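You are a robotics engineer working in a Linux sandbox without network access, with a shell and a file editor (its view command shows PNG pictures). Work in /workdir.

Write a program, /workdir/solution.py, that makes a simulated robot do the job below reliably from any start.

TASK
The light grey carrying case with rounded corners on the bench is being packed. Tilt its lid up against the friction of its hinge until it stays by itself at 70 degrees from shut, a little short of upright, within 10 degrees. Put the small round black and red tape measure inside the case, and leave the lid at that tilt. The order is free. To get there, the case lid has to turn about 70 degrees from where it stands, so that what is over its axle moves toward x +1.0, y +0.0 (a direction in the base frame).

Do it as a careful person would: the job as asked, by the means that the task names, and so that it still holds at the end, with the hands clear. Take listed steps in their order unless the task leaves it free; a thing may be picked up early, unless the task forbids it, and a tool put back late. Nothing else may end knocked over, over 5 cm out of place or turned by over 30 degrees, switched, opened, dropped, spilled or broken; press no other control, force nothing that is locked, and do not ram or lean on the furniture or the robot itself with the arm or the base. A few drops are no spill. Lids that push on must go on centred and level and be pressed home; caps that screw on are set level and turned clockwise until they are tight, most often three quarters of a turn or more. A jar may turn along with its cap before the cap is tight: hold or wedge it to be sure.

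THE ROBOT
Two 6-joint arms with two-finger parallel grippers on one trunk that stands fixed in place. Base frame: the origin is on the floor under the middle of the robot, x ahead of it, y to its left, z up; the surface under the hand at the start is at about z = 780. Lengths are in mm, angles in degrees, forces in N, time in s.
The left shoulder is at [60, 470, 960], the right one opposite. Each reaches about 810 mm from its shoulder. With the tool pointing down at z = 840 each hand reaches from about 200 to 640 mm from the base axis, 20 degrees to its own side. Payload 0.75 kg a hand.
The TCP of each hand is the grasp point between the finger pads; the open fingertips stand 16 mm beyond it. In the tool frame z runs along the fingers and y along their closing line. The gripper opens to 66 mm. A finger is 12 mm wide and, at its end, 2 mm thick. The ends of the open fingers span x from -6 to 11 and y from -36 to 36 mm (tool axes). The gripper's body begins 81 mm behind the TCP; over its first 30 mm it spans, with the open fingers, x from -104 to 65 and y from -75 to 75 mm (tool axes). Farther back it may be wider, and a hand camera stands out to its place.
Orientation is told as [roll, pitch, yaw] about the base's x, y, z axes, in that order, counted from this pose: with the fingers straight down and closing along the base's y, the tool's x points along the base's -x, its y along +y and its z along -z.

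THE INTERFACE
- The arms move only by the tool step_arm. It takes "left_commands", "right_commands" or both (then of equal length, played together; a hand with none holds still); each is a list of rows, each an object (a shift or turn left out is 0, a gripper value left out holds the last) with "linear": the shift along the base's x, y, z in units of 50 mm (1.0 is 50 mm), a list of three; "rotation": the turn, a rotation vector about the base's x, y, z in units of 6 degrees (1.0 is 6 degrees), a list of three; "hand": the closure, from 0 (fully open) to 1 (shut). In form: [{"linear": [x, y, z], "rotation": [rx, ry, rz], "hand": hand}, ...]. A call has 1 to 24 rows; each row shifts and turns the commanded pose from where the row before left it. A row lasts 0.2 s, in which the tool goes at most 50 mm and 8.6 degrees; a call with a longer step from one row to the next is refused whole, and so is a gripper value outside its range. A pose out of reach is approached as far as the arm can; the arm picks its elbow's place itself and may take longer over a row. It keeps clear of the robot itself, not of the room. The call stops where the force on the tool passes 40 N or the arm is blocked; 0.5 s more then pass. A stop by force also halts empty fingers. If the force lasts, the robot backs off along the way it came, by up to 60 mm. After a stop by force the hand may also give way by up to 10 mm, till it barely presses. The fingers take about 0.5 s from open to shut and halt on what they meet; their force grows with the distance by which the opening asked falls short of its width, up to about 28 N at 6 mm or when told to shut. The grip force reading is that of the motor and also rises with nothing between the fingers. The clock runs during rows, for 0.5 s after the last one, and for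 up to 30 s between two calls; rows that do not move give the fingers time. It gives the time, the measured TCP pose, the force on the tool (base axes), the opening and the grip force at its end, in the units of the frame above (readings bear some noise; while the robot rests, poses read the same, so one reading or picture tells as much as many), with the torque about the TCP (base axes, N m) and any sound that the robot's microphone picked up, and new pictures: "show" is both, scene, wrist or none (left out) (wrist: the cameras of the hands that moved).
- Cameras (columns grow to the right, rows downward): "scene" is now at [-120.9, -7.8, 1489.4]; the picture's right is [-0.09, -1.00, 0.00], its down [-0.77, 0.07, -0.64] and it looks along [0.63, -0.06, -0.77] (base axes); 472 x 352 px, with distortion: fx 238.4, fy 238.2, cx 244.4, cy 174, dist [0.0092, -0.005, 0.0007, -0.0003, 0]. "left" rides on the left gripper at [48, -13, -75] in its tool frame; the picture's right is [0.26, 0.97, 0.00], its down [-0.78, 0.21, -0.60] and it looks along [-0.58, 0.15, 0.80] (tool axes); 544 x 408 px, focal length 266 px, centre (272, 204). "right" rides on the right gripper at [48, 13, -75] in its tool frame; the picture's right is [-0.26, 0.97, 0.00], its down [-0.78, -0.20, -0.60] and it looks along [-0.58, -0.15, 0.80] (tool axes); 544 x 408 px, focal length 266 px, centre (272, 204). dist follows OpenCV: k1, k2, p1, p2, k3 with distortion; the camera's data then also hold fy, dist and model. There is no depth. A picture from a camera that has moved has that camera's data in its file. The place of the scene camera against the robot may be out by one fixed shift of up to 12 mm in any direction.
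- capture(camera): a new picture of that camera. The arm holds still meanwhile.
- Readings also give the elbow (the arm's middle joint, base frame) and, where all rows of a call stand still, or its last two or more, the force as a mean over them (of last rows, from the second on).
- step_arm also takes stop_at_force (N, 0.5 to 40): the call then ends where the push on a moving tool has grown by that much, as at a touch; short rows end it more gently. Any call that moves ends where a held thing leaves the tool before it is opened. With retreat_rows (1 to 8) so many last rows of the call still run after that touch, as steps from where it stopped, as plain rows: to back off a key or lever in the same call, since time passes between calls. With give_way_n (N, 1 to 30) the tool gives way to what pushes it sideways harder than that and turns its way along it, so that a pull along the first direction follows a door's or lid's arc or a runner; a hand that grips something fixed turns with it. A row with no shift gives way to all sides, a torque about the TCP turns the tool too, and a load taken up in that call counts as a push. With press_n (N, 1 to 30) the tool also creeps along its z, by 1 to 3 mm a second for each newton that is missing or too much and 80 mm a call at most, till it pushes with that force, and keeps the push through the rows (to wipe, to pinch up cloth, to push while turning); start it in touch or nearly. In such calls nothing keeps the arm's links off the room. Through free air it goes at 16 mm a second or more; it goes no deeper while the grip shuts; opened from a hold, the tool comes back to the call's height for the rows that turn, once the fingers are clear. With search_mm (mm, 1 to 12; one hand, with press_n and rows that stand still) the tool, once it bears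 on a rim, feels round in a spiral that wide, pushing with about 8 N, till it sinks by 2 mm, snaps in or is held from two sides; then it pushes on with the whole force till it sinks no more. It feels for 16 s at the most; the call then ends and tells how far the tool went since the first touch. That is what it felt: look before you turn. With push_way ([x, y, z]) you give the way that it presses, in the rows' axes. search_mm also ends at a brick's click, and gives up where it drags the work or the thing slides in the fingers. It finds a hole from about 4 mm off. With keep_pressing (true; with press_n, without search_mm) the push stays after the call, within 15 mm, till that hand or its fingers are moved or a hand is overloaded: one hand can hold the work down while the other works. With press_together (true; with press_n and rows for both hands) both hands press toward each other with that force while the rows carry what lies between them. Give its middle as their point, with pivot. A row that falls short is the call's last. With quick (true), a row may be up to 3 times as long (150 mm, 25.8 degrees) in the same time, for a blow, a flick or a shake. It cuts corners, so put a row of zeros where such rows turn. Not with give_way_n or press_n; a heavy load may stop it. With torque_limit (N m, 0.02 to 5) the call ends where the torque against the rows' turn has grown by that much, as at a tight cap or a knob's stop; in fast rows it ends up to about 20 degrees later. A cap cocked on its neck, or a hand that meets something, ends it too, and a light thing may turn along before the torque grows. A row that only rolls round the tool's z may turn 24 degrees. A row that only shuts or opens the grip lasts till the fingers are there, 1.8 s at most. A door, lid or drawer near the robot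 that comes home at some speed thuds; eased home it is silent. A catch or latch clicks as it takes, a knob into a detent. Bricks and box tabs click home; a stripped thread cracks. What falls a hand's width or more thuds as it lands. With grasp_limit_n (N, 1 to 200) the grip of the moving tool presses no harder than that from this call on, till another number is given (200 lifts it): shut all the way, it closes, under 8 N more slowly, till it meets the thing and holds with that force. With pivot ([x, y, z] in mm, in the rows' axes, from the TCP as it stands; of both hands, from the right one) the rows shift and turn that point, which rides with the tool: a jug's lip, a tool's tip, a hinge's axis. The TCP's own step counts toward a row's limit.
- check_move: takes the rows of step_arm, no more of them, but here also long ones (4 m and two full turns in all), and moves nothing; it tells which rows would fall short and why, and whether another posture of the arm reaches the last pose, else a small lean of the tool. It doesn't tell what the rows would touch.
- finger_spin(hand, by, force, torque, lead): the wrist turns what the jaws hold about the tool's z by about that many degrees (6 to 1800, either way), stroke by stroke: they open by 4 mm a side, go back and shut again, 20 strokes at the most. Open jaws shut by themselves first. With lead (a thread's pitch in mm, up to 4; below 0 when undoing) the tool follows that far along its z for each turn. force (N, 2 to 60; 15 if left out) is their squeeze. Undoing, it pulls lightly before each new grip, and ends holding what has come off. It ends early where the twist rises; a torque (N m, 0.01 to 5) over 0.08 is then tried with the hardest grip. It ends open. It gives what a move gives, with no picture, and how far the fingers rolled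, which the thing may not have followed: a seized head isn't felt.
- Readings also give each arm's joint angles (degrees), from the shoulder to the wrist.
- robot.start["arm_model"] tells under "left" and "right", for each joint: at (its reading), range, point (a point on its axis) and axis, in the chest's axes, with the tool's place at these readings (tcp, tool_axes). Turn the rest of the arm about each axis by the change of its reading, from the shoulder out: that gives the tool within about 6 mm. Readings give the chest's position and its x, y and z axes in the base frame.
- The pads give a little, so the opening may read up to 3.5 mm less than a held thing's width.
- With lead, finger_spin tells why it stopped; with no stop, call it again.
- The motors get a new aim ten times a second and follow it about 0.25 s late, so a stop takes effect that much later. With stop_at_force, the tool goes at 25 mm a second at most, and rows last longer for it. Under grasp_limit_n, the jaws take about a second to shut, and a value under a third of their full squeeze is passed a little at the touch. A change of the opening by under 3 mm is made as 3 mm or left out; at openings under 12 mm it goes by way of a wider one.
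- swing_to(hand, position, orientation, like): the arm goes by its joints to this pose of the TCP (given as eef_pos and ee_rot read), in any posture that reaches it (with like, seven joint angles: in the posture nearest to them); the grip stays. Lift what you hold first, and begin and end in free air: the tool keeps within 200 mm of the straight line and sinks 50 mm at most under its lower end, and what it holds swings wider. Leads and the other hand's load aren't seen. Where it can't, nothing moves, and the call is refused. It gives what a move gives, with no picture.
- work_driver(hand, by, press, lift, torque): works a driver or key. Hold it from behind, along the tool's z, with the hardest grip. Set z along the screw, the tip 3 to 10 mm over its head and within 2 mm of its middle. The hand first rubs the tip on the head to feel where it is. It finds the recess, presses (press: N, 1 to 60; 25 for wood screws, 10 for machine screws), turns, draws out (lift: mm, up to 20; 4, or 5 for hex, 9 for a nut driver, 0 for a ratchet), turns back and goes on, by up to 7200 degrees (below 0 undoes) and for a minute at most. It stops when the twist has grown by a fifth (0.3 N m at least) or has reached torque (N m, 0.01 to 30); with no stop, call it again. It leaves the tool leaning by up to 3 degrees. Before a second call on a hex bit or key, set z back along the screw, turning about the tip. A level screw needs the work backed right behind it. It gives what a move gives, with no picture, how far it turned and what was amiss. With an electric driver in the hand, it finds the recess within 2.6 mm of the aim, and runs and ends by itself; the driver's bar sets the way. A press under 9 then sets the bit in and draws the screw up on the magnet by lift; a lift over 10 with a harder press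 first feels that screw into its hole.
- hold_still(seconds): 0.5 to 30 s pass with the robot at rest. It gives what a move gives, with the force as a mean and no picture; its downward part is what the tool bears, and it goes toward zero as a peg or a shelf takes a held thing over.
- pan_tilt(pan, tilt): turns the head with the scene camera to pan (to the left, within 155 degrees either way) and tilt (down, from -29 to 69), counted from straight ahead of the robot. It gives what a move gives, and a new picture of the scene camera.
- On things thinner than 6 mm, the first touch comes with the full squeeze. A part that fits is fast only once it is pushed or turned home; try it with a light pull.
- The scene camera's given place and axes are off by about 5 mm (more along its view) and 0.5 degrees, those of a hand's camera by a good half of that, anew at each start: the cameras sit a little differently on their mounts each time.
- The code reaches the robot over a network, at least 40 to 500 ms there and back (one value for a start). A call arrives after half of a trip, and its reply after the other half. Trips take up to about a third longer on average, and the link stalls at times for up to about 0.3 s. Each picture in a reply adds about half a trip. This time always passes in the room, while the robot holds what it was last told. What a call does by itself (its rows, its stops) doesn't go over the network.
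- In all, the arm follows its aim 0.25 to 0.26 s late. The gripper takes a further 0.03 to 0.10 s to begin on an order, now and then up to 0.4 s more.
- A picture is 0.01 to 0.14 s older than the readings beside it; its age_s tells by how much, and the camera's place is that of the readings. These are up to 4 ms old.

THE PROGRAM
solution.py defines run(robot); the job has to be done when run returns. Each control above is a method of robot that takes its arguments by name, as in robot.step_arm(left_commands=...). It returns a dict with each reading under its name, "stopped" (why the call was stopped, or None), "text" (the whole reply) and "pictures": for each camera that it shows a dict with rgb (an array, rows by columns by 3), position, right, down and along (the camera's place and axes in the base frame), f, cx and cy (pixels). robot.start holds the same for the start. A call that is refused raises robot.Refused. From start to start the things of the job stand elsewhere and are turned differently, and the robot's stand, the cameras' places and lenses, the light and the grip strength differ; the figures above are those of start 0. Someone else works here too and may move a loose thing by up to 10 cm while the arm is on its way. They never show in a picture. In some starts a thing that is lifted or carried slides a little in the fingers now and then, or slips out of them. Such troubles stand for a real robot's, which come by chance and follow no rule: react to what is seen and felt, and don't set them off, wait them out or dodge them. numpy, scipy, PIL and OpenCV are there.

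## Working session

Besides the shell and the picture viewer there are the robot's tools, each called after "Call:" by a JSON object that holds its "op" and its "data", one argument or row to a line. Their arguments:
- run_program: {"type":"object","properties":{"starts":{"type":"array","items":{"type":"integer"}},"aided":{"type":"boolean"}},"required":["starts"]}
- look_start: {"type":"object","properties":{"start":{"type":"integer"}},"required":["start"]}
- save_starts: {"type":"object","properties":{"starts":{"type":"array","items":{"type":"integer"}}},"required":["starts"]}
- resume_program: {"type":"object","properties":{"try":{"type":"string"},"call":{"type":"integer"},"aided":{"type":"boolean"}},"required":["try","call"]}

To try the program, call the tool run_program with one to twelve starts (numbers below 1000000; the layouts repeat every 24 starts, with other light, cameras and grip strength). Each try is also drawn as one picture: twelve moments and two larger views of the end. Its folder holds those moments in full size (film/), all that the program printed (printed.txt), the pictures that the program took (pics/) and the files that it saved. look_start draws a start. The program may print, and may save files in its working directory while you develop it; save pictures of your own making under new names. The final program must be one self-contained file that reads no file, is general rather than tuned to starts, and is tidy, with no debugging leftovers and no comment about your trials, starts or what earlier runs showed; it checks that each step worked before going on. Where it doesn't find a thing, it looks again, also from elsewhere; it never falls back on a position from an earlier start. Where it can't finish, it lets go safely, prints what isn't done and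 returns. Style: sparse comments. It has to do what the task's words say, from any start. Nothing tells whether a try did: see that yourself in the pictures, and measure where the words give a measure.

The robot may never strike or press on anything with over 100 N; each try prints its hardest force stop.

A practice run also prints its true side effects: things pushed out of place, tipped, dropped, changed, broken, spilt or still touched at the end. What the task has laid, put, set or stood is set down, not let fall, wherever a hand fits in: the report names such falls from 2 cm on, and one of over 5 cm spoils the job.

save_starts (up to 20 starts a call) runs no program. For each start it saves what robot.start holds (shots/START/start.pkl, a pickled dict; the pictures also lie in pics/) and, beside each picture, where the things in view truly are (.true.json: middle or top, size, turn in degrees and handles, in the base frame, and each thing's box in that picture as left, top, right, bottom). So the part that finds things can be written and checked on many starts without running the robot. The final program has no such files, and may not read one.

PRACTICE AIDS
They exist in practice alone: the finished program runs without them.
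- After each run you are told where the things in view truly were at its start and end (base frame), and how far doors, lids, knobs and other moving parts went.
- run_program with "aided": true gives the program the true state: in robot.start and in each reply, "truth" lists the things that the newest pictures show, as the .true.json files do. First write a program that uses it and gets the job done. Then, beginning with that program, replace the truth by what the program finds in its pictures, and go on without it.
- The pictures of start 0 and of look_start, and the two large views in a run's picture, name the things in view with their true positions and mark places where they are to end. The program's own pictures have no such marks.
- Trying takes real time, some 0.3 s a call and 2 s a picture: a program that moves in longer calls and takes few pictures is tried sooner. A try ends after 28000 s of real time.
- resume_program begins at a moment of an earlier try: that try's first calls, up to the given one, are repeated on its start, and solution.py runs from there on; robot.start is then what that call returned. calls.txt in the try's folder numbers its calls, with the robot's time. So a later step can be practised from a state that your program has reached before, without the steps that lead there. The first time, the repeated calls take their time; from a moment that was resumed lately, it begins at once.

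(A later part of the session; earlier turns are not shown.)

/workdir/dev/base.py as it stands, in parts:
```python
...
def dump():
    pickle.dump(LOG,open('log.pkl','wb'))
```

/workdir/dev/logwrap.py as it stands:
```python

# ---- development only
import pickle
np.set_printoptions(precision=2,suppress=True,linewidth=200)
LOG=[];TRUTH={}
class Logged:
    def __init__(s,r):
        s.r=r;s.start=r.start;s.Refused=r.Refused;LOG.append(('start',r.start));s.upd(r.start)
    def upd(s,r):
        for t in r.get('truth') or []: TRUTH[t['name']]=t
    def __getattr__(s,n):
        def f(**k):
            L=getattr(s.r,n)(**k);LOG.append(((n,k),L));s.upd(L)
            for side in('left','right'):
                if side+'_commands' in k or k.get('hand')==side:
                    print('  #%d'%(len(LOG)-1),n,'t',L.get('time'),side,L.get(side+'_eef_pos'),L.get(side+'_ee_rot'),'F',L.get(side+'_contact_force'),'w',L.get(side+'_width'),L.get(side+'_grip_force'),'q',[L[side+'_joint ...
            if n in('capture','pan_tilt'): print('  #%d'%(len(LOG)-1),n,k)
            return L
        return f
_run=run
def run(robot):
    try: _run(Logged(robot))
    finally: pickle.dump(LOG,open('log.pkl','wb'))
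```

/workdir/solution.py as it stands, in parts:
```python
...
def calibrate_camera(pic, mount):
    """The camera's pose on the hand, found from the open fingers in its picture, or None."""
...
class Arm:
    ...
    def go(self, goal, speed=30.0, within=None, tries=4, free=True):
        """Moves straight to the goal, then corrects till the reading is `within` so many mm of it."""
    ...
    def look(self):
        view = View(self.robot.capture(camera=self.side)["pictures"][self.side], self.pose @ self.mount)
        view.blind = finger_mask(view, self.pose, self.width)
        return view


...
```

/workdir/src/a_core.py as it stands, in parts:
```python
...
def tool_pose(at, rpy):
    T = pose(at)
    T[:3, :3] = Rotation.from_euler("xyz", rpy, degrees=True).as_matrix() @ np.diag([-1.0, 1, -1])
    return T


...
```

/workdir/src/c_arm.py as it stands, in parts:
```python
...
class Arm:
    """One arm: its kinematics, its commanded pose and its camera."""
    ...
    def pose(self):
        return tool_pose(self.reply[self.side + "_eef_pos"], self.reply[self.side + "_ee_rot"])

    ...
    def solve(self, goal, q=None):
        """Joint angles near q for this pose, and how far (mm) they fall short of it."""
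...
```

```bash
cd /workdir; cat dev/e5.py; echo ------; cat dev/e3.py; echo -----; cat dev/base.py; echo ------; cat dev/cam.py dev/mont.py dev/crop.py dev/kin.py
```

```text
def run(robot):
    a=Arm(robot,'left')
    a.mount=calibrate_camera(robot.start['pictures']['left'],a.mount)
    t=TRUTH['tape measure'];tape=pose(t['centre'][:2]+[780],(0,0,wrap(t['yaw'],180)))
    def grasp(h,e): return tape@tool_pose((-e,0,h),(0,0,0))@pose(-TIP)
    def see(keep=True):
        nonlocal tape
        v=a.look();T,fit=refine_tape(v,tape)
        if fit.share()>.5 and keep: tape=T
        L=inv(T)@a.pose;t=TRUTH['tape measure']
        print('tape',T[:3,3],round(fit.share(),2),'tip in tape',apply(L,TIP),'turn',turn_between(tool_pose((0,0,0),(0,0,0)),L),t['centre'],t['yaw'],t['tilt'])
    a.go(grasp(110,20));see()
    for h in (70,42):
        g=grasp(h,34);print('goal',h,g[:3,3]);a.go(g,speed=8,within=1.0);see()
        print(a.slack.T)
    g=grasp(7,34);print('goal',g[:3,3]);a.go(g,speed=6,within=1.5);see()
    for k in range(9):
        g=g@pose((-4,0,0));print('goal',g[:3,3]);a.go(g,speed=4);see()
    a.grip(1,4);see()
    a.go(shifted(a.pose,(0,0,25)),speed=10);tape=shifted(tape,(0,0,25));see()
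    a.go(shifted(a.pose,(0,0,-25)),speed=10);tape=shifted(tape,(0,0,-25));a.grip(0,4);see()
    print(a.slack.T)
------
def run(robot):
    b=Bot(robot)
    try:
        lid=b.truth['case lid'];piv=np.array(lid['pivot'])
        R=rpy([0,-65,15]);tip=np.array([-6,0,16.])
        def at(th,r,h):
            c,s=np.cos(np.radians(th)),np.sin(np.radians(th))
            return piv+[-r*c+h*s,0,r*s+h*c]-R@tip
        b.move('right',at(0,270,70),R,hand=.6)
        b.move('right',at(0,250,-10),R,v=15);b.cap('right')
        b.move('right',at(0,232,-10),R,v=5);b.cap('right')
        for r in (226,222,218,214,210):
            b.move('right',at(0,r,-10),R,v=3);b.cap('right')
        for th in (3,6,10,15,20,30):
            b.move('right',at(th,210,-10),R,v=4);b.cap('right');print(b.truth['case lid'],b.truth['grey carrying case'])
        b.move('right',at(27,260,-20),R,v=10);b.cap('right');b.cap('scene');print(b.truth['case lid'],b.truth['grey carrying case'])
    finally: dump()
-----
import numpy as np, cv2, pickle
from scipy.spatial.transform import Rotation as Rot
np.set_printoptions(precision=1,suppress=True,linewidth=200)
R0=np.diag([-1.,1,-1])
def rpy(r): return Rot.from_euler('xyz',r,degrees=True).as_matrix()@R0
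def torpy(R): return Rot.from_matrix(R@R0.T).as_euler('xyz',degrees=True)
LOG=[]
class Bot:
    def __init__(s,robot):
        s.r=robot; s.last=robot.start; LOG.append(('start',robot.start))
        s.cmd={k:s.pose(k) for k in('left','right')}; s.truth={}; s.upd(robot.start)
    def upd(s,r):
        for t in r.get('truth') or []: s.truth[t['name']]=t
    def pose(s,side): return np.array(s.last[side+'_eef_pos']),rpy(s.last[side+'_ee_rot'])
    def note(s,side,tag=''):
        L=s.last
        print(tag,'t',L['time'],side,'cmd',s.cmd[side][0],L[side+'_eef_pos'],L[side+'_ee_rot'],'F',L[side+'_contact_force'],'w',L[side+'_width'],L[side+'_grip_force'],'q',L[side+'_joint angles'],L['stopped'],[l for l in L['text'].split('\n') if not l.startswith(('left_','right_','time','chest','head','left joints','right joints'))])
    def step(s,side,rows,tag='',**kw):
        s.last=s.r.step_arm(**{side+'_commands':rows},**kw); LOG.append((tag,s.last)); s.upd(s.last)
        p,R=s.cmd[side]
        for r in rows:
            p=p+50*np.array(r.get('linear',[0,0,0]));R=Rot.from_rotvec(6*np.array(r.get('rotation',[0,0,0.])),degrees=True).as_matrix()@R
        s.cmd[side]=(p,R)
        s.note(side,tag)
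        if s.last['stopped'] or 'out of reach' in s.last['text']: s.cmd[side]=s.pose(side)
        return s.last
    def path(s,side,poses,v=30,w=7,hand=None,tag='',**kw):
        p0,Ra=s.cmd[side];rows=[]
        for p,R in poses:
            R=Ra if R is None else R;p=np.array(p,float)
            dp=p-p0; dr=Rot.from_matrix(R@Ra.T).as_rotvec(degrees=True)
            n=int(np.ceil(max(np.linalg.norm(dp)/v,np.linalg.norm(dr)/w,1)))
            row={'linear':list(dp/n/50),'rotation':list(dr/n/6)}
            if hand is not None: row['hand']=hand
            rows+=[row]*n;p0,Ra=p,R
        for i in range(0,len(rows),24):
            s.step(side,rows[i:i+24],tag,**kw)
            if s.last['stopped']: break
        return s.last
    def move(s,side,p,R=None,**kw): return s.path(side,[(p,R)],**kw)
    def cap(s,c,tag=''):
        r=s.r.capture(camera=c); LOG.append((tag,r)); s.upd(r); return r['pictures'][c]
def dump():
    pickle.dump(LOG,open('log.pkl','wb'))
------
import numpy as np,cv2,pickle
from scipy.spatial.transform import Rotation as Rot
np.set_printoptions(precision=2,suppress=True,linewidth=200)
R0=np.diag([-1.,1,-1])
def rpy(r): return Rot.from_euler('xyz',r,degrees=True).as_matrix()@R0
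def torpy(R): return Rot.from_matrix(R@R0.T).as_euler('xyz',degrees=True)
def camR(p): return np.array([p['right'],p['down'],p['along']],float)
def proj(p,X,R=None,t=None):
    R=camR(p) if R is None else R; t=np.array(p['position']) if t is None else t
    c=(np.atleast_2d(X)-t)@R.T
    return np.c_[c[:,0]/c[:,2]*p['f']+p['cx'],c[:,1]/c[:,2]*p.get('fy',p['f'])+p['cy']]
def pics(run):
    L=pickle.load(open(f'/workdir/runs/{run}/log.pkl','rb'));out=[];last=None
    for tag,r in L:
        if 'left_eef_pos' in r: last=r
        for c,p in r.get('pictures',{}).items(): out.append((c,p,last,r.get('truth'),tag))
    return out
def ortho(p,c,z,half,res,R=None,t=None):
    n=int(2*half/res);g=(np.arange(n)-n/2+.5)*res
    X=np.stack(np.broadcast_arrays(c[0]-g[:,None],c[1]-g[None,:],z+0*g[None,:]),-1).reshape(-1,3)
    uv=proj(p,X,R,t).reshape(n,n,2).astype(np.float32)
    return cv2.remap(p['rgb'],uv[...,0],uv[...,1],cv2.INTER_CUBIC)
def gam(im,g=.6): return (255*(im/255.)**g).astype(np.uint8)
import cv2,numpy as np,sys
# usage: mont.py out cols scale gamma files...
out,cols,sc,g=sys.argv[1],int(sys.argv[2]),float(sys.argv[3]),float(sys.argv[4])
ims=[]
for f in sys.argv[5:]:
    im=cv2.imread(f)
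    if 'left' in f or 'right' in f: im=im[::-1,::-1]
    im=(255*(im/255.)**g).astype(np.uint8)
    im=cv2.resize(im,(int(544*sc),int(408*sc)),interpolation=cv2.INTER_CUBIC)
    cv2.putText(im,f[-34:],(3,12),0,.4,(0,255,255),1)
    ims.append(im)
while len(ims)%cols: ims.append(np.zeros_like(ims[0]))
cv2.imwrite(out,np.vstack([np.hstack(ims[i:i+cols]) for i in range(0,len(ims),cols)]))
import cv2,numpy as np,sys
def crop(f,x0,y0,w,h,s,g=.6,step=10):
    im=cv2.imread(f) if isinstance(f,str) else f[:,:,::-1]
    M=np.array([[s,0,-x0*s],[0,s,-y0*s]],float)
    im=cv2.warpAffine(im,M,(int(w*s),int(h*s)),flags=cv2.INTER_CUBIC)
    im=(255*(im/255.)**g).astype(np.uint8)
    for x in range((x0+step-1)//step*step,x0+w,step):
        cv2.line(im,(int((x-x0)*s),0),(int((x-x0)*s),6),(0,255,255))
        if x%(2*step)==0: cv2.putText(im,str(x),(int((x-x0)*s)-10,17),0,.35,(0,255,255))
    for y in range((y0+step-1)//step*step,y0+h,step):
        cv2.line(im,(0,int((y-y0)*s)),(6,int((y-y0)*s)),(0,255,255))
        if y%(2*step)==0: cv2.putText(im,str(y),(8,int((y-y0)*s)+4),0,.35,(0,255,255))
    return im
import numpy as np,pickle
from scipy.spatial.transform import Rotation as Rot
R0=np.diag([-1.,1,-1])
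def rpy(r): return Rot.from_euler('xyz',r,degrees=True).as_matrix()@R0
def torpy(R): return Rot.from_matrix(R@R0.T).as_euler('xyz',degrees=True)
d=pickle.load(open('/workdir/shots/0/start.pkl','rb'))
M=d['arm_model']
def fk(side,q,full=False):
    m=M[side];R=np.eye(3);t=np.zeros(3);pts=[]
    for i in range(7):
        a=np.array(m['axis'][i]);p=np.array(m['point'][i])
        pts.append(R@p+t+[0,0,960])
        if np.linalg.norm(a)<.5: continue
        Ri=Rot.from_rotvec(a/np.linalg.norm(a)*np.radians(q[i]-m['at'][i])).as_matrix()
        t=t+R@(p-Ri@p);R=R@Ri
    P=R@np.array(m['tcp'])+t+[0,0,960];T=R@np.array(m['tool_axes']).T
    return (P,T,pts) if full else (P,T)
from scipy.optimize import least_squares
def ik(side,p,R,q0=None):
    m=M[side];idx=[0,1,3,4,5,6]
    q0=np.array(m['at'] if q0 is None else q0,float)
    lo=np.array(m['range'])[idx,0];hi=np.array(m['range'])[idx,1]
    def f(x):
        q=q0.copy();q[idx]=x;P,T=fk(side,q)
        return np.r_[P-p,200*Rot.from_matrix(T@R.T).as_rotvec()]
    s=least_squares(f,np.clip(q0[idx],lo+.1,hi-.1),bounds=(lo,hi))
    q=q0.copy();q[idx]=s.x
    return q,np.linalg.norm(s.fun)
```

View /workdir/start0/pics/000_scene.png

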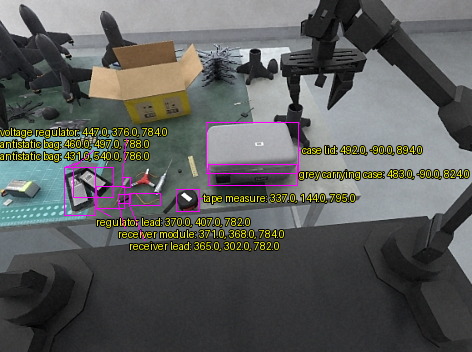

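```bash
cd /workdir; head -c 9000 runs/007_start0/printed.txt | cut -c1-260; ls runs/007_start0 runs/007_start0/pics runs/005_start0/pics; cat shots/0/pics/000_scene.true.json | head -c 5000
```

```text
  #1 step_arm t 4.1 left [316.6, 137.7, 898.2] [1.4, -0.3, 24.8] F [-9.2, 11.8, 0.8] w 65.9 0.1 q [52.6, 18.7, 96.3, -0.6, 66.3, 77.6]  
  #2 capture {'camera': 'left'}
tape [340.51 151.37 780.8 ] 0.91 tip in tape [-29.39   0.66 101.78] turn [ 0.2   0.41 -1.01] [337.0, 144.0, 795.0] -155.0 0
goal 70 [312.67 135.93 866.39]
  #3 step_arm t 6.9 left [314.4, 141.8, 865.2] [2.0, -1.1, 25.4] F [1.2, -1.2, 6.2] w 65.9 0.1 q [52.9, 21.1, 99.7, -1.7, 61.0, 79.2]  
  #4 step_arm t 8.5 left [313.4, 138.0, 865.6] [1.5, -1.3, 26.0] F [-5.1, 6.9, -0.1] w 65.9 0.1 q [53.4, 21.2, 99.5, -1.8, 60.6, 80.2]  
  #5 step_arm t 9.7 left [315.2, 135.1, 867.9] [1.0, -1.4, 25.7] F [-2.3, 0.3, -2.6] w 65.9 0.0 q [53.4, 21.2, 99.0, -1.7, 60.6, 79.9]  
  #6 step_arm t 10.9 left [314.3, 136.8, 866.5] [1.2, -1.3, 25.3] F [6.4, -10.6, 0.7] w 65.9 0.1 q [53.4, 21.1, 99.3, -1.7, 60.6, 79.5]  
  #7 capture {'camera': 'left'}
tape [339.94 150.04 780.67] 0.95 tip in tape [-30.57   1.19  70.29] turn [-0.14 -0.31 -0.39] [337.0, 144.0, 795.0] -155.0 0
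[[0.48 0.68 0.35 0.   0.37 0.89]
 [0.18 1.   0.4  0.15 0.25 0.25]]
goal 42 [311.96 135.07 838.12]
  #8 step_arm t 13.5 left [313.0, 136.1, 838.4] [1.2, -1.6, 25.4] F [2.4, -1.7, 6.3] w 65.9 0.0 q [53.7, 24.0, 101.0, -2.1, 56.0, 80.2]  
  #9 step_arm t 14.8 left [313.3, 135.4, 837.1] [1.5, -1.5, 25.4] F [-9.2, 11.8, 1.2] w 65.9 0.0 q [53.7, 24.3, 100.7, -2.1, 56.2, 80.2]  
  #10 step_arm t 16.2 left [312.6, 136.6, 837.1] [1.8, -1.5, 25.4] F [7.4, -11.5, -5.1] w 65.9 0.0 q [53.7, 24.3, 100.7, -2.1, 56.5, 80.2]  
  #11 step_arm t 17.4 left [313.3, 136.4, 837.4] [1.6, -1.5, 25.4] F [6.8, -9.4, -3.9] w 65.9 0.1 q [53.7, 24.3, 100.7, -2.1, 56.3, 80.2]  
  #12 capture {'camera': 'left'}
tape [339.26 149.11 781.12] 0.97 tip in tape [-31.17   1.01  40.67] turn [ 0.41 -0.64 -0.12] [337.0, 144.0, 795.0] -155.0 0
[[0.48 0.64 0.47 0.   0.15 1.06]
 [0.18 1.   0.35 0.15 0.27 0.24]]
goal [311.45 135.3  803.65]
  #13 step_arm t 20.4 left [313.5, 136.7, 804.1] [1.5, -1.5, 24.9] F [1.3, -2.3, 6.4] w 65.9 0.0 q [53.6, 28.0, 102.2, -2.2, 51.0, 79.8]  
  #14 step_arm t 21.7 left [313.0, 136.5, 802.4] [1.1, -1.4, 25.0] F [8.3, -10.4, -2.1] w 65.9 0.1 q [53.6, 28.0, 102.5, -2.1, 50.3, 79.9]  
  #15 step_arm t 22.9 left [311.8, 136.8, 802.9] [1.5, -1.2, 25.4] F [-2.3, 3.5, -6.9] w 65.9 0.0 q [53.6, 28.0, 102.4, -1.9, 50.8, 80.1]  
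  #16 step_arm t 24.2 left [311.6, 135.2, 803.0] [1.1, -0.9, 25.6] F [3.1, -5.4, -4.0] w 65.9 0.1 q [53.6, 28.0, 102.4, -1.3, 50.5, 80.0]  
  #17 capture {'camera': 'left'}
tape [338.81 148.19 780.88] 1.0 tip in tape [-33.11   0.35   6.55] turn [-0.16 -0.05  0.25] [337.0, 144.0, 795.0] -155.0 0
goal [315.06 137.03 803.71]
  #18 step_arm t 26.0 left [314.8, 136.6, 803.6] [0.8, -0.7, 25.4] F [-1.3, 0.7, -0.7] w 65.9 0.1 q [53.0, 27.9, 102.4, -1.1, 50.4, 79.1]  
  #19 capture {'camera': 'left'}
tape [338.75 147.87 781.23] 0.99 tip in tape [-29.48   0.42   6.73] turn [-0.46  0.08  0.07] [337.0, 144.0, 795.0] -155.0 0
goal [318.67 138.75 803.77]
  #20 step_arm t 28.1 left [316.9, 138.6, 803.5] [1.2, -0.9, 25.2] F [-9.4, 11.8, 1.7] w 65.9 0.0 q [52.8, 28.0, 102.2, -1.4, 50.8, 78.9]  
  #21 capture {'camera': 'left'}
tape [338.79 148.01 780.98] 0.97 tip in tape [-26.76   1.4    6.84] turn [-0.05 -0.06 -0.22] [337.0, 144.0, 795.0] -155.0 0
goal [322.28 140.47 803.83]
  #22 step_arm t 30.1 left [321.2, 139.3, 804.6] [1.2, -1.0, 25.5] F [-10.1, 11.6, 2.1] w 65.9 0.1 q [52.3, 28.2, 101.6, -1.5, 51.2, 78.6]  
  #23 capture {'camera': 'left'}
tape [338.76 147.96 781.06] 0.98 tip in tape [-22.48   0.21   7.84] turn [-0.11 -0.12  0.13] [337.0, 144.0, 795.0] -155.0 0
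goal [325.89 142.2  803.89]
  #24 step_arm t 32.2 left [326.4, 142.1, 804.6] [1.1, -1.0, 25.5] F [-8.0, 8.5, 2.4] w 65.9 0.0 q [51.5, 28.3, 101.4, -1.5, 51.2, 77.9]  
  #25 capture {'camera': 'left'}
tape [338.54 147.77 780.8 ] 0.97 tip in tape [-16.31   0.59   7.97] turn [-0.23 -0.21  0.03] [337.0, 144.0, 795.0] -155.0 0
goal [329.5  143.92 803.95]
  #26 step_arm t 34.0 left [329.5, 142.9, 805.4] [1.2, -0.6, 25.2] F [-10.7, 11.6, 2.7] w 65.9 0.0 q [50.9, 28.5, 101.0, -1.1, 51.6, 76.7]  
  #27 capture {'camera': 'left'}
tape [339.06 148.05 781.13] 0.98 tip in tape [-13.85   0.23   8.44] turn [-0.21  0.21 -1.14] [338.0, 144.0, 795.0] -154.0 0
goal [333.11 145.65 804.01]
  #28 step_arm t 36.1 left [331.3, 143.9, 804.7] [0.9, -0.6, 25.6] F [-0.3, -5.2, 6.6] w 65.9 0.3 q [50.6, 28.5, 101.0, -1.0, 51.2, 76.7]  
  #29 capture {'camera': 'left'}
tape [340.46 148.88 780.98] 0.98 tip in tape [-13.43   0.28   7.88] turn [-0.37  0.22 -1.65] [339.0, 145.0, 795.0] -154.0 0
goal [336.71 147.37 804.07]
  #30 step_arm t 38.1 left [336.4, 147.6, 804.3] [1.1, -0.8, 25.5] F [-12.4, 9.4, 4.3] w 65.9 0.1 q [49.9, 28.7, 100.9, -1.2, 51.3, 76.1]  
  #31 capture {'camera': 'left'}
tape [345.39 152.57 781.  ] 0.96 tip in tape [-13.23   0.27   7.44] turn [-0.29 -0.03 -1.73] [344.0, 149.0, 795.0] -154.0 0
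goal [340.32 149.1  804.13]
  #32 step_arm t 40.3 left [340.3, 148.7, 804.0] [1.1, -0.7, 25.3] F [-11.2, 9.2, 3.2] w 65.9 0.0 q [49.4, 28.9, 100.4, -1.2, 51.5, 75.4]  
  #33 capture {'camera': 'left'}
tape [349.14 153.58 780.96] 1.0 tip in tape [-13.1    0.31   7.15] turn [-0.28 -0.06 -2.05] [348.0, 150.0, 795.0] -153.0 0
goal [343.93 150.82 804.19]
  #34 step_arm t 42.3 left [345.3, 152.4, 803.8] [1.2, -0.9, 25.9] F [-8.4, 7.0, 2.9] w 65.9 0.0 q [48.6, 29.0, 100.2, -1.5, 51.7, 75.4]  
  #35 capture {'camera': 'left'}
tape [354.17 157.46 780.64] 1.0 tip in tape [-13.14   0.38   7.28] turn [-0.22 -0.16 -2.33] [353.0, 154.0, 795.0] -153.0 0
  #36 step_arm t 44.7 left [345.9, 152.5, 804.0] [1.2, -1.0, 25.8] F [-4.1, 3.9, 2.7] w 65.5 25.7 q [48.6, 29.0, 100.2, -1.6, 51.6, 75.4]  
  #37 capture {'camera': 'left'}
tape [354.79 157.46 780.84] 0.99 tip in tape [-13.08   0.41   7.29] turn [-0.17 -0.19 -2.16] [353.0, 154.0, 796.0] -153.0 0
  #38 step_arm t 47.2 left [345.9, 153.9, 824.5] [1.9, -0.9, 25.9] F [-0.9, 0.5, -11.4] w 65.5 26.5 q [48.5, 27.0, 99.1, -1.6, 55.6, 75.3]  
  #39 capture {'camera': 'left'}
tape [354.57 159.13 801.38] 0.92 tip in tape [-13.04   0.38   7.24] turn [-0.24 -0.23 -2.18] [353.0, 155.0, 816.0] -153.0 1
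  #40 step_arm t 49.8 left [344.9, 154.7, 804.0] [1.9, -0.8, 26.0] F [1.1, -2.4, 16.6] w 65.1 26.7 q [48.5, 29.2, 100.0, -1.6, 52.5, 75.5]  
  #41 step_arm t 52.3 left [344.9, 154.5, 803.8] [1.8, -0.8, 26.0] F [4.4, -5.7, 1.6] w 65.9 0.1 q [48.5, 29.1, 100.0, -1.6, 52.4, 75.5]  
  #42 capture {'camera': 'left'}
tape [353.75 159.66 780.79] 1.0 tip in tape [-13.19   0.5    7.17] turn [ 0.43 -0.   -2.52] [352.0, 156.0, 795.0] -152.0 0
[[ 0.58  0.54  0.48 -0.8   0.63  0.77]
 [ 0.21  1.45  0.33  0.1   0.25  0.18]]
runs/005_start0/pics:
000_left.json
000_left.png
000_right.json
000_right.png
000_scene.json
000_scene.png
003_right.json
003_right.png
006_right.json
006_right.png
008_right.json
008_right.png
011_right.json
011_right.png
013_right.json
013_right.png
015_right.json
015_right.png
018_right.json
018_right.png
020_right.json
020_right.png
022_right.json
022_right.png
025_right.json
025_right.png
027_right.json
027_right.png
029_right.json
029_right.png
032_right.json
032_right.png
035_right.json
035_right.png
036_scene.json
036_scene.png

runs/007_start0:
calls.txt
film
film.png
log.pkl
pics
printed.txt
solution.py

runs/007_start0/pics:
000_left.json
000_left.png
000_right.json
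000_right.png
000_scene.json
000_scene.png
002_left.json
002_left.png
008_left.json
008_left.png
014_left.json
014_left.png
020_left.json
020_left.png
023_left.json
023_left.png
025_left.json
025_left.png
027_left.json
027_left.png
030_left.json
030_left.png
032_left.json
032_left.png
034_left.json
034_left.png
037_left.json
037_left.png
039_left.json
039_left.png
041_left.json
041_left.png
044_left.json
044_left.png
046_left.json
046_left.png
050_left.json
050_left.png
{"time_s": 0.0, "things": [{"name": "case lid", "centre": [492.0, -90.0, 894.0], "handles": [[380.0, -90.0, 875.0]], "moves": "turns", "axis": [0.0, 1.0, 0.0], "pivot": [604.0, -90.0, 868.0], "now": -0.0, "shut_open": [0.0, 105.0], "box": [206, 122, 298, 173]}, {"name": "tape measure", "centre": [337.0, 144.0, 795.0], "size": [68.0, 66.0, 31.0], "yaw": -155.0, "tilt": 0, "foot_top_z": [780.0, 811.0], "box": [176, 189, 199, 211]}, {"name": "regulator lead", "centre": [370.0, 407.0, 782.0], "corners": [[429.0, 383.0, 784.0], [429.0, 383.0, 784.0], [355.0, 459.0, 782.0], [341.0, 416.0, 782.0]], "top_z": 784.0, "box": [96, 186, 124, 208]}, {"name": "receiver module", "centre": [371.0, 368.0, 784.0], "size": [39.0, 16.0, 9.0], "yaw": 120.0, "tilt": 0, "foot_top_z": [780.0, 789.0], "box": [118, 194, 130, 203]}, {"name": "antistatic bag", "centre": [431.0, 540.0, 786.0], "size": [216.0, 157.0, 8.0], "yaw": 180.0, "tilt": 0, "foot_top_z": [782.0, 790.0], "box": [64, 167, 95, 215]}, {"name": "antistatic bag", "centre": [460.0, 497.0, 788.0], "size": [148.0, 146.0, 11.0], "yaw": 180.0, "tilt": 3, "foot_top_z": [778.0, 799.0], "box": [73, 167, 113, 197]}, {"name": "grey carrying case", "centre": [483.0, -90.0, 824.0], "size": [231.0, 309.0, 88.0], "yaw": 0.0, "tilt": 0, "foot_top_z": [780.0, 868.0], "box": [208, 164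, 297, 185]}, {"name": "voltage regulator", "centre": [447.0, 376.0, 784.0], "size": [36.0, 14.0, 8.0], "yaw": 160.0, "tilt": 0, "foot_top_z": [780.0, 788.0], "box": [122, 177, 130, 187]}, {"name": "receiver lead", "centre": [365.0, 302.0, 782.0], "corners": [[356.0, 246.0, 782.0], [393.0, 341.0, 783.0], [381.0, 350.0, 784.0], [343.0, 278.0, 782.0]], "top_z": 784.0, "box": [129, 193, 160, 205]}]}
```

View /workdir/runs/005_start0/film.png

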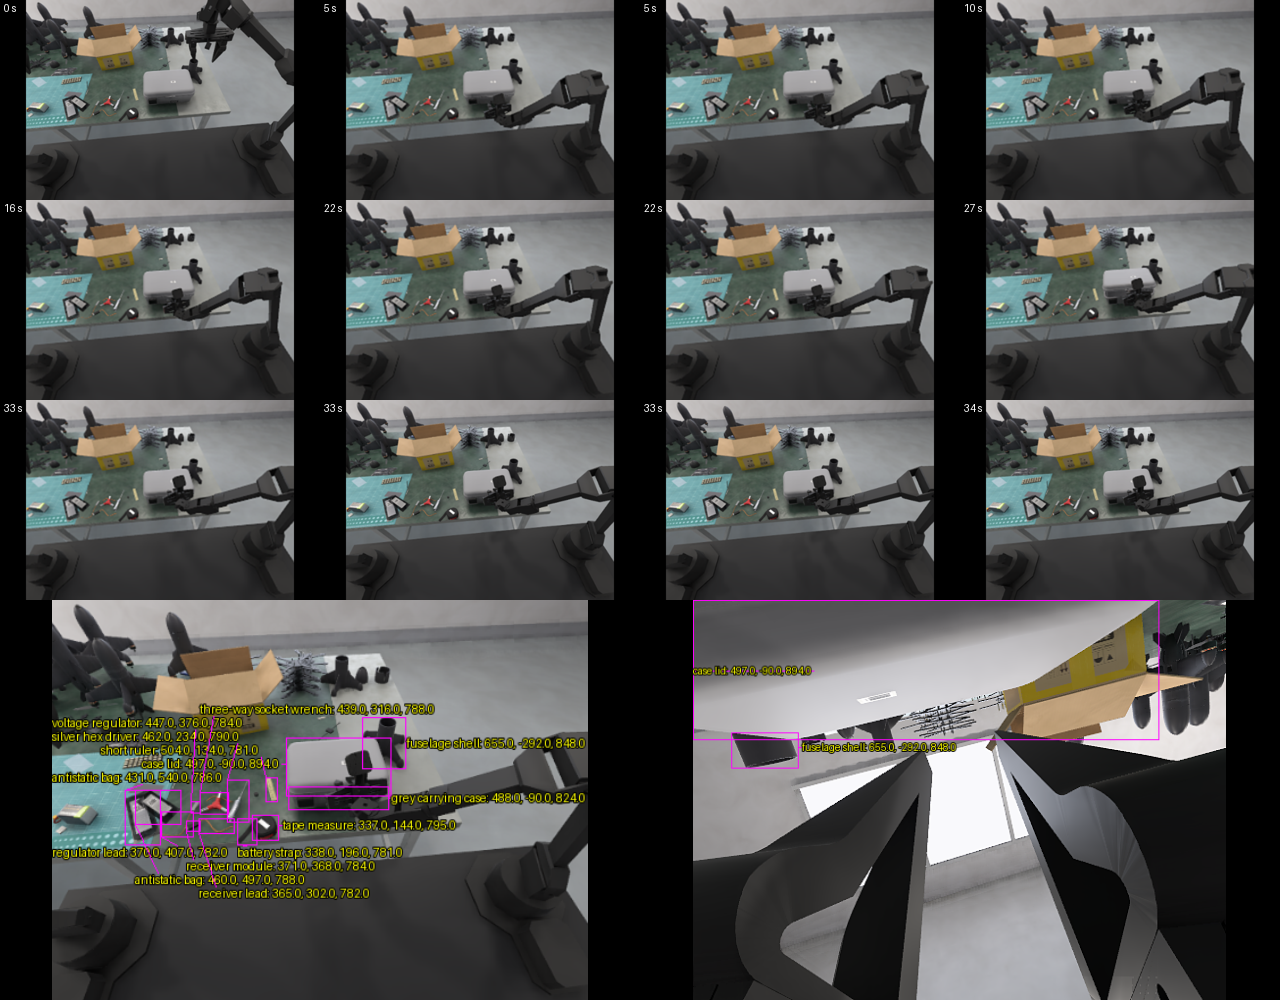

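```bash
cd /workdir; python3 dev/mont.py dev/m0.png 3 0.9 0.7 runs/005_start0/pics/{003,006,008,018,020,022,025,027,032}_right.png; cut -c1-230 runs/005_start0/printed.txt | grep -v "^{" | head -30; grep -o "'now': [-0-9.]*" runs/005_start0/printed.txt
```

```text
 t 2.7 right cmd [317.5 -94.4 939.3] [315.3, -95.7, 943.2] [1.3, -64.9, 14.1] F [2.9, 3.5, 5.0] w 25.9 0.0 q [76.1, 12.6, 0.0, 122.4, -91.0, 52.0, 129.1] None []
 t 4.8 right cmd [337.5 -94.4 859.3] [332.7, -98.7, 860.5] [-1.1, -64.8, 16.8] F [-4.1, -10.3, 5.2] w 25.9 0.1 q [73.0, 25.9, 0.0, 123.5, -104.8, 52.0, 146.4] None []
 t 6.9 right cmd [355.5 -94.4 859.3] [350.7, -99.7, 860.8] [-0.9, -65.0, 16.4] F [-6.3, -11.7, 5.9] w 25.9 0.1 q [70.2, 26.5, 0.0, 122.3, -107.1, 50.7, 146.4] None []
 t 8.7 right cmd [361.5 -94.4 859.3] [355.7, -100.8, 861.2] [-1.0, -65.0, 16.5] F [-5.8, -10.8, 5.8] w 25.9 0.1 q [69.3, 26.5, 0.0, 122.1, -107.8, 50.3, 146.4] None []
 t 10.4 right cmd [365.5 -94.4 859.3] [359.8, -101.0, 860.5] [-1.4, -65.0, 17.0] F [-6.1, -10.1, 6.2] w 25.9 0.1 q [68.6, 26.7, 0.0, 121.9, -108.5, 49.9, 146.3] None []
 t 12.2 right cmd [369.5 -94.4 859.3] [364.7, -100.9, 860.5] [-0.9, -65.0, 16.4] F [-6.4, -10.7, 5.3] w 25.9 0.1 q [67.9, 26.9, 0.0, 121.4, -109.0, 49.4, 146.3] None []
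 t 14.0 right cmd [373.5 -94.4 859.3] [366.6, -100.5, 859.6] [-1.1, -64.8, 16.9] F [-8.4, -10.8, 5.4] w 25.9 0.0 q [67.5, 27.1, 0.0, 121.3, -109.5, 49.0, 146.3] None []
 t 15.8 right cmd [377.5 -94.4 859.3] [367.0, -97.3, 858.7] [-0.8, -64.6, 17.0] F [-11.3, -11.1, 5.2] w 25.5 0.2 q [67.5, 27.4, 0.0, 120.8, -109.6, 48.5, 146.2] None []
 t 17.8 right cmd [377.3 -94.4 870.3] [367.2, -99.2, 856.5] [-3.7, -63.8, 19.7] F [-8.3, -5.5, -6.2] w 25.9 0.1 q [67.4, 27.4, 0.0, 120.7, -108.6, 48.1, 144.2] None []
 t 19.7 right cmd [377.6 -94.4 881.3] [366.7, -99.3, 862.5] [-4.1, -63.3, 19.9] F [-5.7, 0.0, -12.2] w 25.9 0.0 q [67.4, 26.2, 0.0, 120.6, -106.8, 47.3, 141.9] None []
 t 21.9 right cmd [379.  -94.4 895.9] [367.9, -98.7, 878.1] [-4.3, -63.3, 20.3] F [-7.5, -3.2, -10.1] w 25.5 0.1 q [67.3, 23.7, 0.0, 120.4, -104.7, 46.6, 138.4] None []
 t 24.2 right cmd [382.1 -94.4 914. ] [370.4, -98.1, 896.2] [-4.0, -63.3, 19.8] F [-8.9, -3.6, -11.2] w 25.9 0.1 q [66.9, 21.1, 0.0, 119.8, -101.8, 45.7, 134.2] None []
 t 26.5 right cmd [386.8 -94.4 931.8] [375.0, -97.4, 913.5] [-3.9, -63.4, 19.8] F [-9.4, -4.1, -9.1] w 25.9 0.1 q [66.3, 18.8, 0.0, 118.9, -99.5, 44.7, 130.1] None []
 t 29.9 right cmd [400.7 -94.4 965.7] [391.5, -95.1, 948.9] [-3.9, -63.5, 19.8] F [-7.2, -1.7, -8.9] w 25.9 0.1 q [64.1, 15.3, 0.0, 115.5, -94.1, 42.3, 120.4] None []
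 t 32.6 right cmd [346.8 -94.4 969.5] [345.2, -95.3, 960.0] [-3.2, -64.4, 18.7] F [7.2, 13.5, -6.0] w 25.9 0.2 q [71.2, 11.6, 0.0, 119.1, -90.0, 48.4, 121.2] None ['heard: thud']
'now': -0.0
'now': 0.2
'now': 4.0
'now': 8.5
'now': 13.1
'now': 23.1
'now': -0.0
```

View /workdir/dev/m0.png

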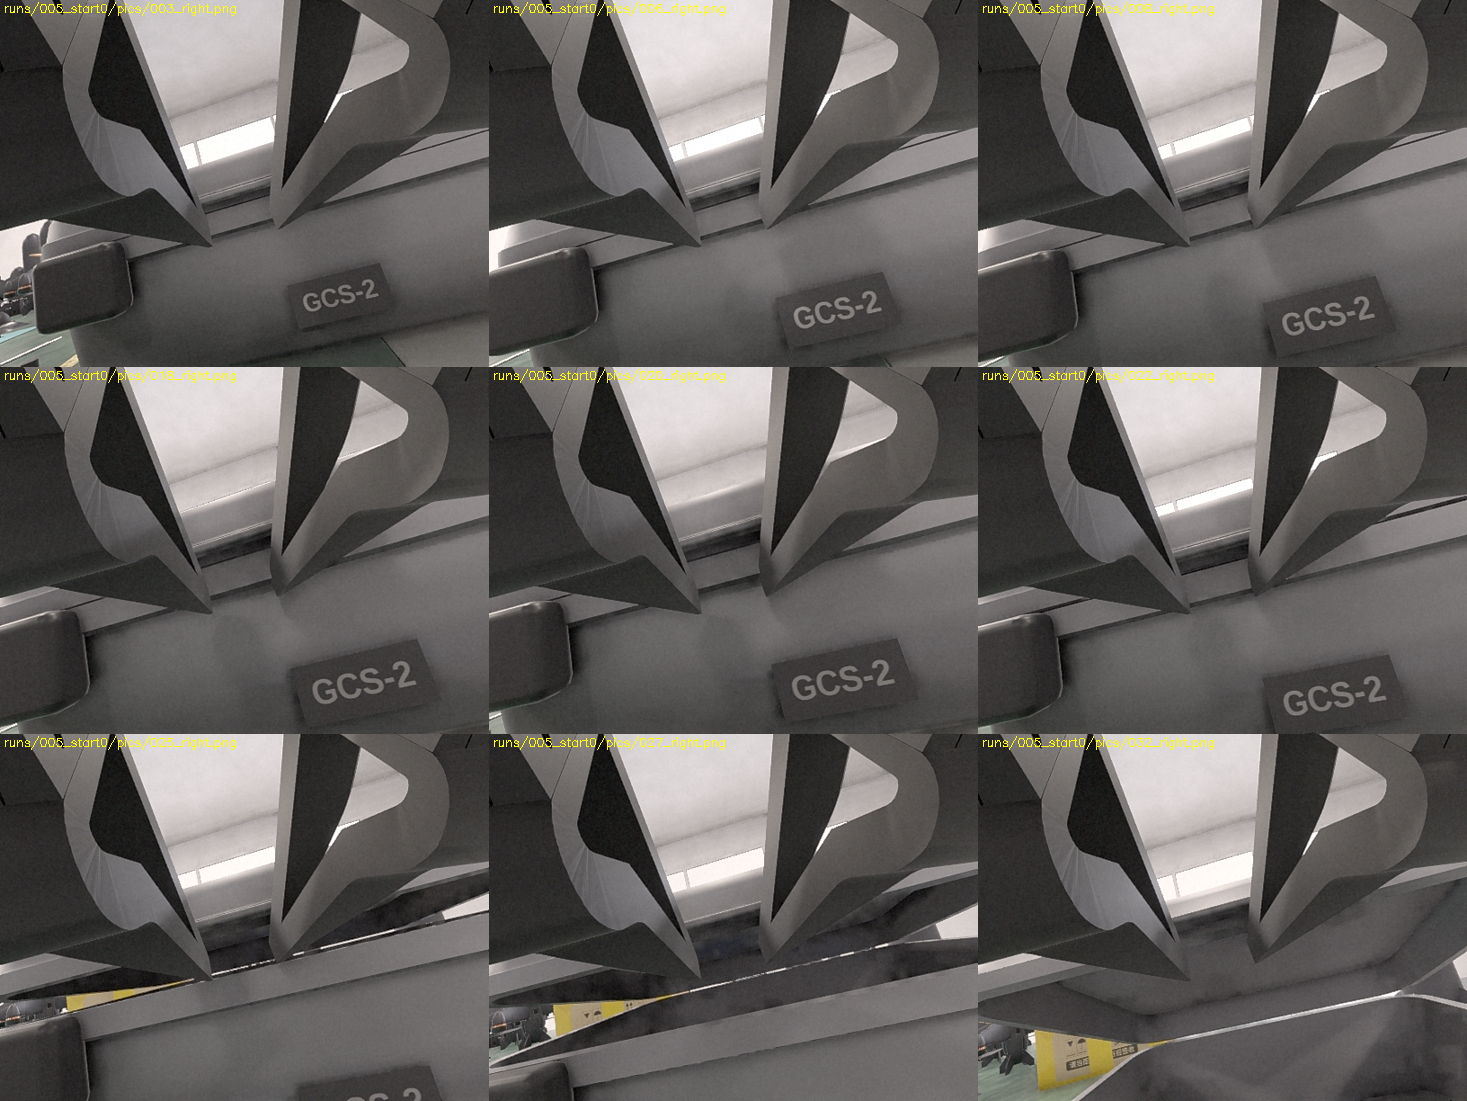

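```bash
cd /workdir; cat > dev/off.py <<'EOF'
import pickle,glob,json
exec(''.join(open(f).read()+'\n' for f in sorted(glob.glob('/workdir/src/[a-y]_*.py'))))
np.set_printoptions(precision=1,suppress=True,linewidth=200)
class Fake:
    def __init__(s,n): s.start=pickle.load(open(f'/workdir/shots/{n}/start.pkl','rb'))
def truth(n): return {t['name']:t for t in json.load(open(f'/workdir/shots/{n}/pics/000_scene.true.json'))['things']}
EOF
cat > dev/t9.py <<'EOF'
exec(open('/workdir/dev/off.py').read())
a=Arm(Fake(0),'right');print(a.limits.T)
HOOK=np.array([-1.4,0,16])
for px,py in ((604,-90),(604,-40),(654,-40),(700,0),(560,-160)):
  for yaw in (0,15,30):
    q=np.array([73,26,123,-100,52,146.]);out=[]
    for th,r,p in ((0,300,-60),(0,219,-60),(12,212,-78),(30,198,-75),(50,198,-70),(72,198,-65),(80,198,-65)):
        c,s=np.cos(np.radians(th)),np.sin(np.radians(th))
        g=tool_pose((px-r*c,py,862+r*s),(0,p,yaw))@pose(-HOOK)
        q,e=a.solve(g,q);out.append(f'{np.round(q).astype(int)}{e:.0f}')
    print(px,py,yaw,*out)
for n in range(24):
    t=truth(n);print(n,t['grey carrying case']['centre'] if 'grey carrying case' in t else None,t.get('tape measure',{}).get('centre'),t.get('tape measure',{}).get('yaw'),Fake(n).start['left_eef_pos'],Fake(n).start['right_eef_pos'],Fake(n).start['chest position'])
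EOF
python3 dev/t9.py
```

```text
[[-175. -104.    2. -175. -105. -175.]
 [ 175.   70.  178.  175.  126.  175.]]
604 -90 0 [ 82  28 112 -75  62 134]0 [ 70  30 107 -82  55 129]0 [ 72  32 108 -96  69 140]0 [ 67  25 104 -93  63 127]0 [ 61  22  94 -82  56 108]0 [ 53  26  77 -68  51  86]0 [ 50  29  70 -65  50  81]0
604 -90 15 [ 79  22 123 -92  51 139]0 [  67   25  118 -100   44  136]0 [  68   27  120 -116   60  150]0 [  62   19  115 -111   49  136]0 [ 56  15 105 -95  38 113]0 [ 48  19  87 -69  32  81]0 [ 46  22  81 -63  31  74]0
604 -90 30 [  74   18  132 -115   42  148]0 [  60   21  125 -128   34  150]0 [  61   23  129 -142   54  162]0 [  55   14  123 -139   38  152]0 [  49   11  111 -120   21  128]0 [ 42  15  93 -56  13  60]0 [ 40  19  86 -41  13  44]0
604 -40 0 [ 82  34 100 -72  65 127]0 [ 72  36  95 -76  58 122]0 [ 74  38  96 -92  70 133]0 [ 69  32  91 -88  65 120]0 [ 64  30  81 -78  59 103]0 [ 56  35  62 -64  57  81]0 [ 54  38  54 -61  57  75]0
604 -40 15 [ 81  28 112 -86  52 132]0 [ 69  30 107 -92  45 128]0 [  71   32  109 -110   59  143]0 [  66   25  104 -104   50  129]0 [ 60  22  94 -88  41 106]0 [ 52  26  76 -64  38  76]0 [ 50  30  69 -59  37  70]0
604 -40 30 [  76   23  121 -107   41  140]0 [  64   26  115 -117   33  140]0 [  65   28  118 -135   51  156]0 [  60   20  113 -129   38  144]0 [  54   17  102 -106   23  116]0 [ 47  22  83 -54  19  60]0 [ 44  25  76 -43  19  47]0
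654 -40 0 [ 76  35  97 -75  61 124]0 [ 66  39  90 -78  54 118]0 [ 68  41  91 -96  65 130]0 [ 64  36  85 -90  60 117]0 [ 59  34  73 -77  55  97]0 [ 52  42  48 -59  56  72]0 [ 50  49  34 -55  58  63]0
654 -40 15 [ 74  29 109 -90  48 130]0 [ 63  33 101 -94  40 125]0 [  64   34  104 -115   54  142]0 [  60   29   98 -107   45  127]0 [ 54  27  86 -86  37 101]0 [ 48  33  64 -57  36  66]0 [ 46  38  55 -50  37  58]0
654 -40 30 [  69   25  118 -113   36  140]0 [  58   29  109 -121   28  139]0 [  58   30  113 -141   47  157]0 [  53   24  106 -134   32  145]0 [  48   22   93 -104   18  111]0 [ 42  29  71 -37  19  41]0 [ 40  33  63 -27  21  29]0
700 0 0 [ 72  43  82 -72  60 115]0 [ 64  48  71 -72  54 106]0 [ 65  49  73 -93  62 120]0 [ 61  46  65 -85  58 106]0 [ 57  49  47 -69  57  83]0 [ 51  64   7 -48  65  52]31 [ 49  64   7 -45  63  50]49
700 0 15 [ 69  36  95 -86  45 120]0 [ 60  41  85 -86  38 111]0 [  61   42   88 -111   49  133]0 [  57   38   81 -100   41  117]0 [ 53  38  65 -75  37  86]0 [ 47  54  27 -41  47  46]0 [ 45  54  27 -38  45  42]15
700 0 30 [  65   32  104 -108   31  130]0 [  56   37   93 -109   23  123]0 [  56   37   97 -138   39  151]0 [  52   33   90 -127   27  136]0 [ 48  33  75 -80  17  85]0 [ 42  45  44 -23  29  26]0 [ 40  55  22 -15  39  16]0
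560 -160 0 [ 88  19 130 -75  64 144]0 [ 73  20 127 -86  56 141]0 [ 75  23 127 -97  72 150]0 [ 69  14 124 -95  65 136]0 [ 61   8 115 -87  56 117]0 [ 52  10 100 -74  48  95]0 [ 49  13  95 -72  46  91]0
560 -160 15 [ 86  14 140 -92  55 149]0 [  69   16  136 -107   47  148]0 [  71   19  138 -118   66  159]0 [  64    8  134 -115   53  144]0 [  56    1  124 -102   39  121]0 [ 46   4 108 -78  29  91]0 [ 43   7 103 -74  26  85]0
560 -160 30 [  80    9  149 -116   48  157]0 [  61   12  143 -136   40  160]0 [  62   15  146 -144   62  169]0 [  54    3  140 -144   43  159]0 [  47   -3  129 -133   22  141]0 [ 38   1 112 -74   8  78]0 [ 36   5 106 -50   7  52]0
0 [483.0, -90.0, 824.0] [337.0, 144.0, 795.0] -155.0 [301.0, 470.3, 1183.8] [294.3, -198.0, 1187.8] [-0.1, -0.2, 960.0]
1 None [392.0, 182.0, 795.0] 168.0 [301.1, 469.6, 1185.2] [256.9, -135.4, 1187.7] [0.2, 0.0, 960.0]
2 [483.0, -90.0, 824.0] [394.0, 144.0, 796.0] 116.0 [300.6, 469.8, 1188.6] [295.8, -195.9, 1188.5] [0.0, -0.0, 960.0]
3 [483.0, -90.0, 824.0] [345.0, 135.0, 795.0] -148.0 [300.7, 469.5, 1185.7] [259.5, -130.1, 1188.1] [-0.0, -0.0, 960.0]
4 [483.0, -40.0, 824.0] [359.0, 186.0, 796.0] 129.0 [263.1, 124.1, 1188.0] [266.2, -116.8, 1187.8] [-0.0, -0.0, 960.2]
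5 [483.0, -90.0, 824.0] [382.0, 128.0, 795.0] 111.0 [300.7, 469.7, 1183.9] [296.9, -193.4, 1188.2] [-0.1, -0.1, 960.1]
6 [483.0, -90.0, 824.0] [421.0, 126.0, 796.0] -76.0 [300.8, 469.7, 1185.4] [265.8, -117.2, 1187.4] [0.1, -0.0, 960.0]
7 None [398.0, 186.0, 795.0] -126.0 [300.7, 469.9, 1186.2] [258.7, -131.2, 1188.0] [0.1, 0.1, 960.0]
8 [483.0, -90.0, 824.0] [375.0, 141.0, 796.0] 115.0 [300.8, 470.1, 1185.2] [293.8, -198.4, 1188.0] [0.1, 0.1, 960.0]
9 [483.0, -90.0, 824.0] [366.0, 154.0, 796.0] 175.0 [300.4, 469.6, 1183.5] [251.4, -144.7, 1188.3] [0.0, -0.1, 959.9]
10 [483.0, -90.0, 824.0] [365.0, 139.0, 796.0] 13.0 [300.9, 469.7, 1185.1] [295.9, -195.3, 1187.7] [0.0, -0.1, 959.9]
11 None [436.0, 166.0, 795.0] -92.0 [265.1, 118.8, 1188.1] [300.3, -470.3, 1158.3] [-0.1, -0.0, 959.9]
12 [483.0, -90.0, 824.0] [367.0, 156.0, 796.0] 2.0 [300.3, 470.1, 1186.3] [301.5, -186.6, 1188.0] [0.1, -0.1, 960.1]
13 [483.0, -40.0, 824.0] [389.0, 169.0, 795.0] -12.0 [300.9, 469.8, 1183.0] [268.1, -111.6, 1186.3] [0.1, 0.1, 959.8]
14 None [354.0, 175.0, 795.0] -63.0 [300.5, 470.6, 1185.9] [258.4, -132.2, 1187.6] [-0.0, -0.1, 959.8]
15 [483.0, -90.0, 824.0] [386.0, 143.0, 796.0] 28.0 [300.8, 470.1, 1185.4] [260.4, -127.9, 1188.1] [-0.1, -0.0, 959.9]
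16 [483.0, -90.0, 824.0] [357.0, 126.0, 795.0] 158.0 [300.8, 470.2, 1184.1] [252.3, -142.9, 1187.7] [0.2, 0.0, 960.0]
17 None [364.0, 172.0, 795.0] 154.0 [300.6, 470.4, 1158.4] [300.5, -470.4, 1158.1] [-0.1, -0.1, 960.1]
18 [483.0, -90.0, 824.0] [420.0, 126.0, 796.0] -85.0 [300.5, 469.8, 1184.5] [294.2, -196.8, 1188.3] [0.1, -0.1, 960.2]
19 [483.0, -40.0, 824.0] [343.0, 191.0, 795.0] -44.0 [261.9, 124.9, 1186.9] [258.4, -132.1, 1187.5] [0.1, -0.2, 960.0]
20 None [343.0, 195.0, 795.0] 17.0 [300.3, 469.7, 1185.7] [258.1, -133.7, 1187.7] [-0.1, -0.1, 959.9]
21 None [412.0, 174.0, 795.0] 40.0 [258.7, 131.9, 1187.6] [259.1, -131.3, 1187.5] [0.1, -0.2, 960.0]
22 [483.0, -90.0, 824.0] [342.0, 137.0, 795.0] 35.0 [300.6, 469.6, 1182.9] [257.2, -134.4, 1187.6] [-0.0, 0.0, 960.0]
23 [483.0, -40.0, 824.0] [356.0, 176.0, 795.0] -73.0 [300.5, 469.5, 1184.5] [263.7, -121.1, 1187.8] [-0.1, 0.0, 960.1]
```

```bash
cd /workdir; cat > dev/e6.py <<'EOF'
HOOK=np.array([-1.4,0,16])
def run(robot):
    a=Arm(robot,'right');l=Arm(robot,'left')
    a.mount=calibrate_camera(robot.start['pictures']['right'],a.mount)
    l.mount=calibrate_camera(robot.start['pictures']['left'],l.mount)
    pickle.dump({'right':a.mount,'left':l.mount},open('mounts.pkl','wb'))
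    px,py,_=TRUTH['case lid']['pivot']
    def at(x,y,z,p,yaw): return tool_pose((px-x,py+y,z),(0,p,yaw))@pose(-HOOK)
    for g in (at(300,-60,1080,0,30),at(300,0,1000,-20,15),at(300,-150,960,-30,40),at(310,0,940,-40,10),at(310,-100,900,-50,25),at(310,60,900,-50,10),at(310,0,880,-60,10),at(270,0,865,-60,10),at(245,0,862,-60,10),at(260,-100,862,-55,10),at(260,80,862,-55,10),at(280,0,862,-60,10)):
        a.go(g);a.look()
    a.go(at(320,-100,1000,-40,20));a.go(at(320,-330,1100,0,20))
    robot.capture(camera='scene')
    for g in (tool_pose((330,200,1050),(0,0,-45)),tool_pose((440,200,950),(0,-15,-80)),tool_pose((330,130,920),(0,-20,-45)),tool_pose((330,20,1020),(0,-10,-30))):
        l.go(g);l.look()
EOF
cat src/[a-y]_*.py dev/e6.py dev/logwrap.py > solution.py
```

```text
(no output)
```

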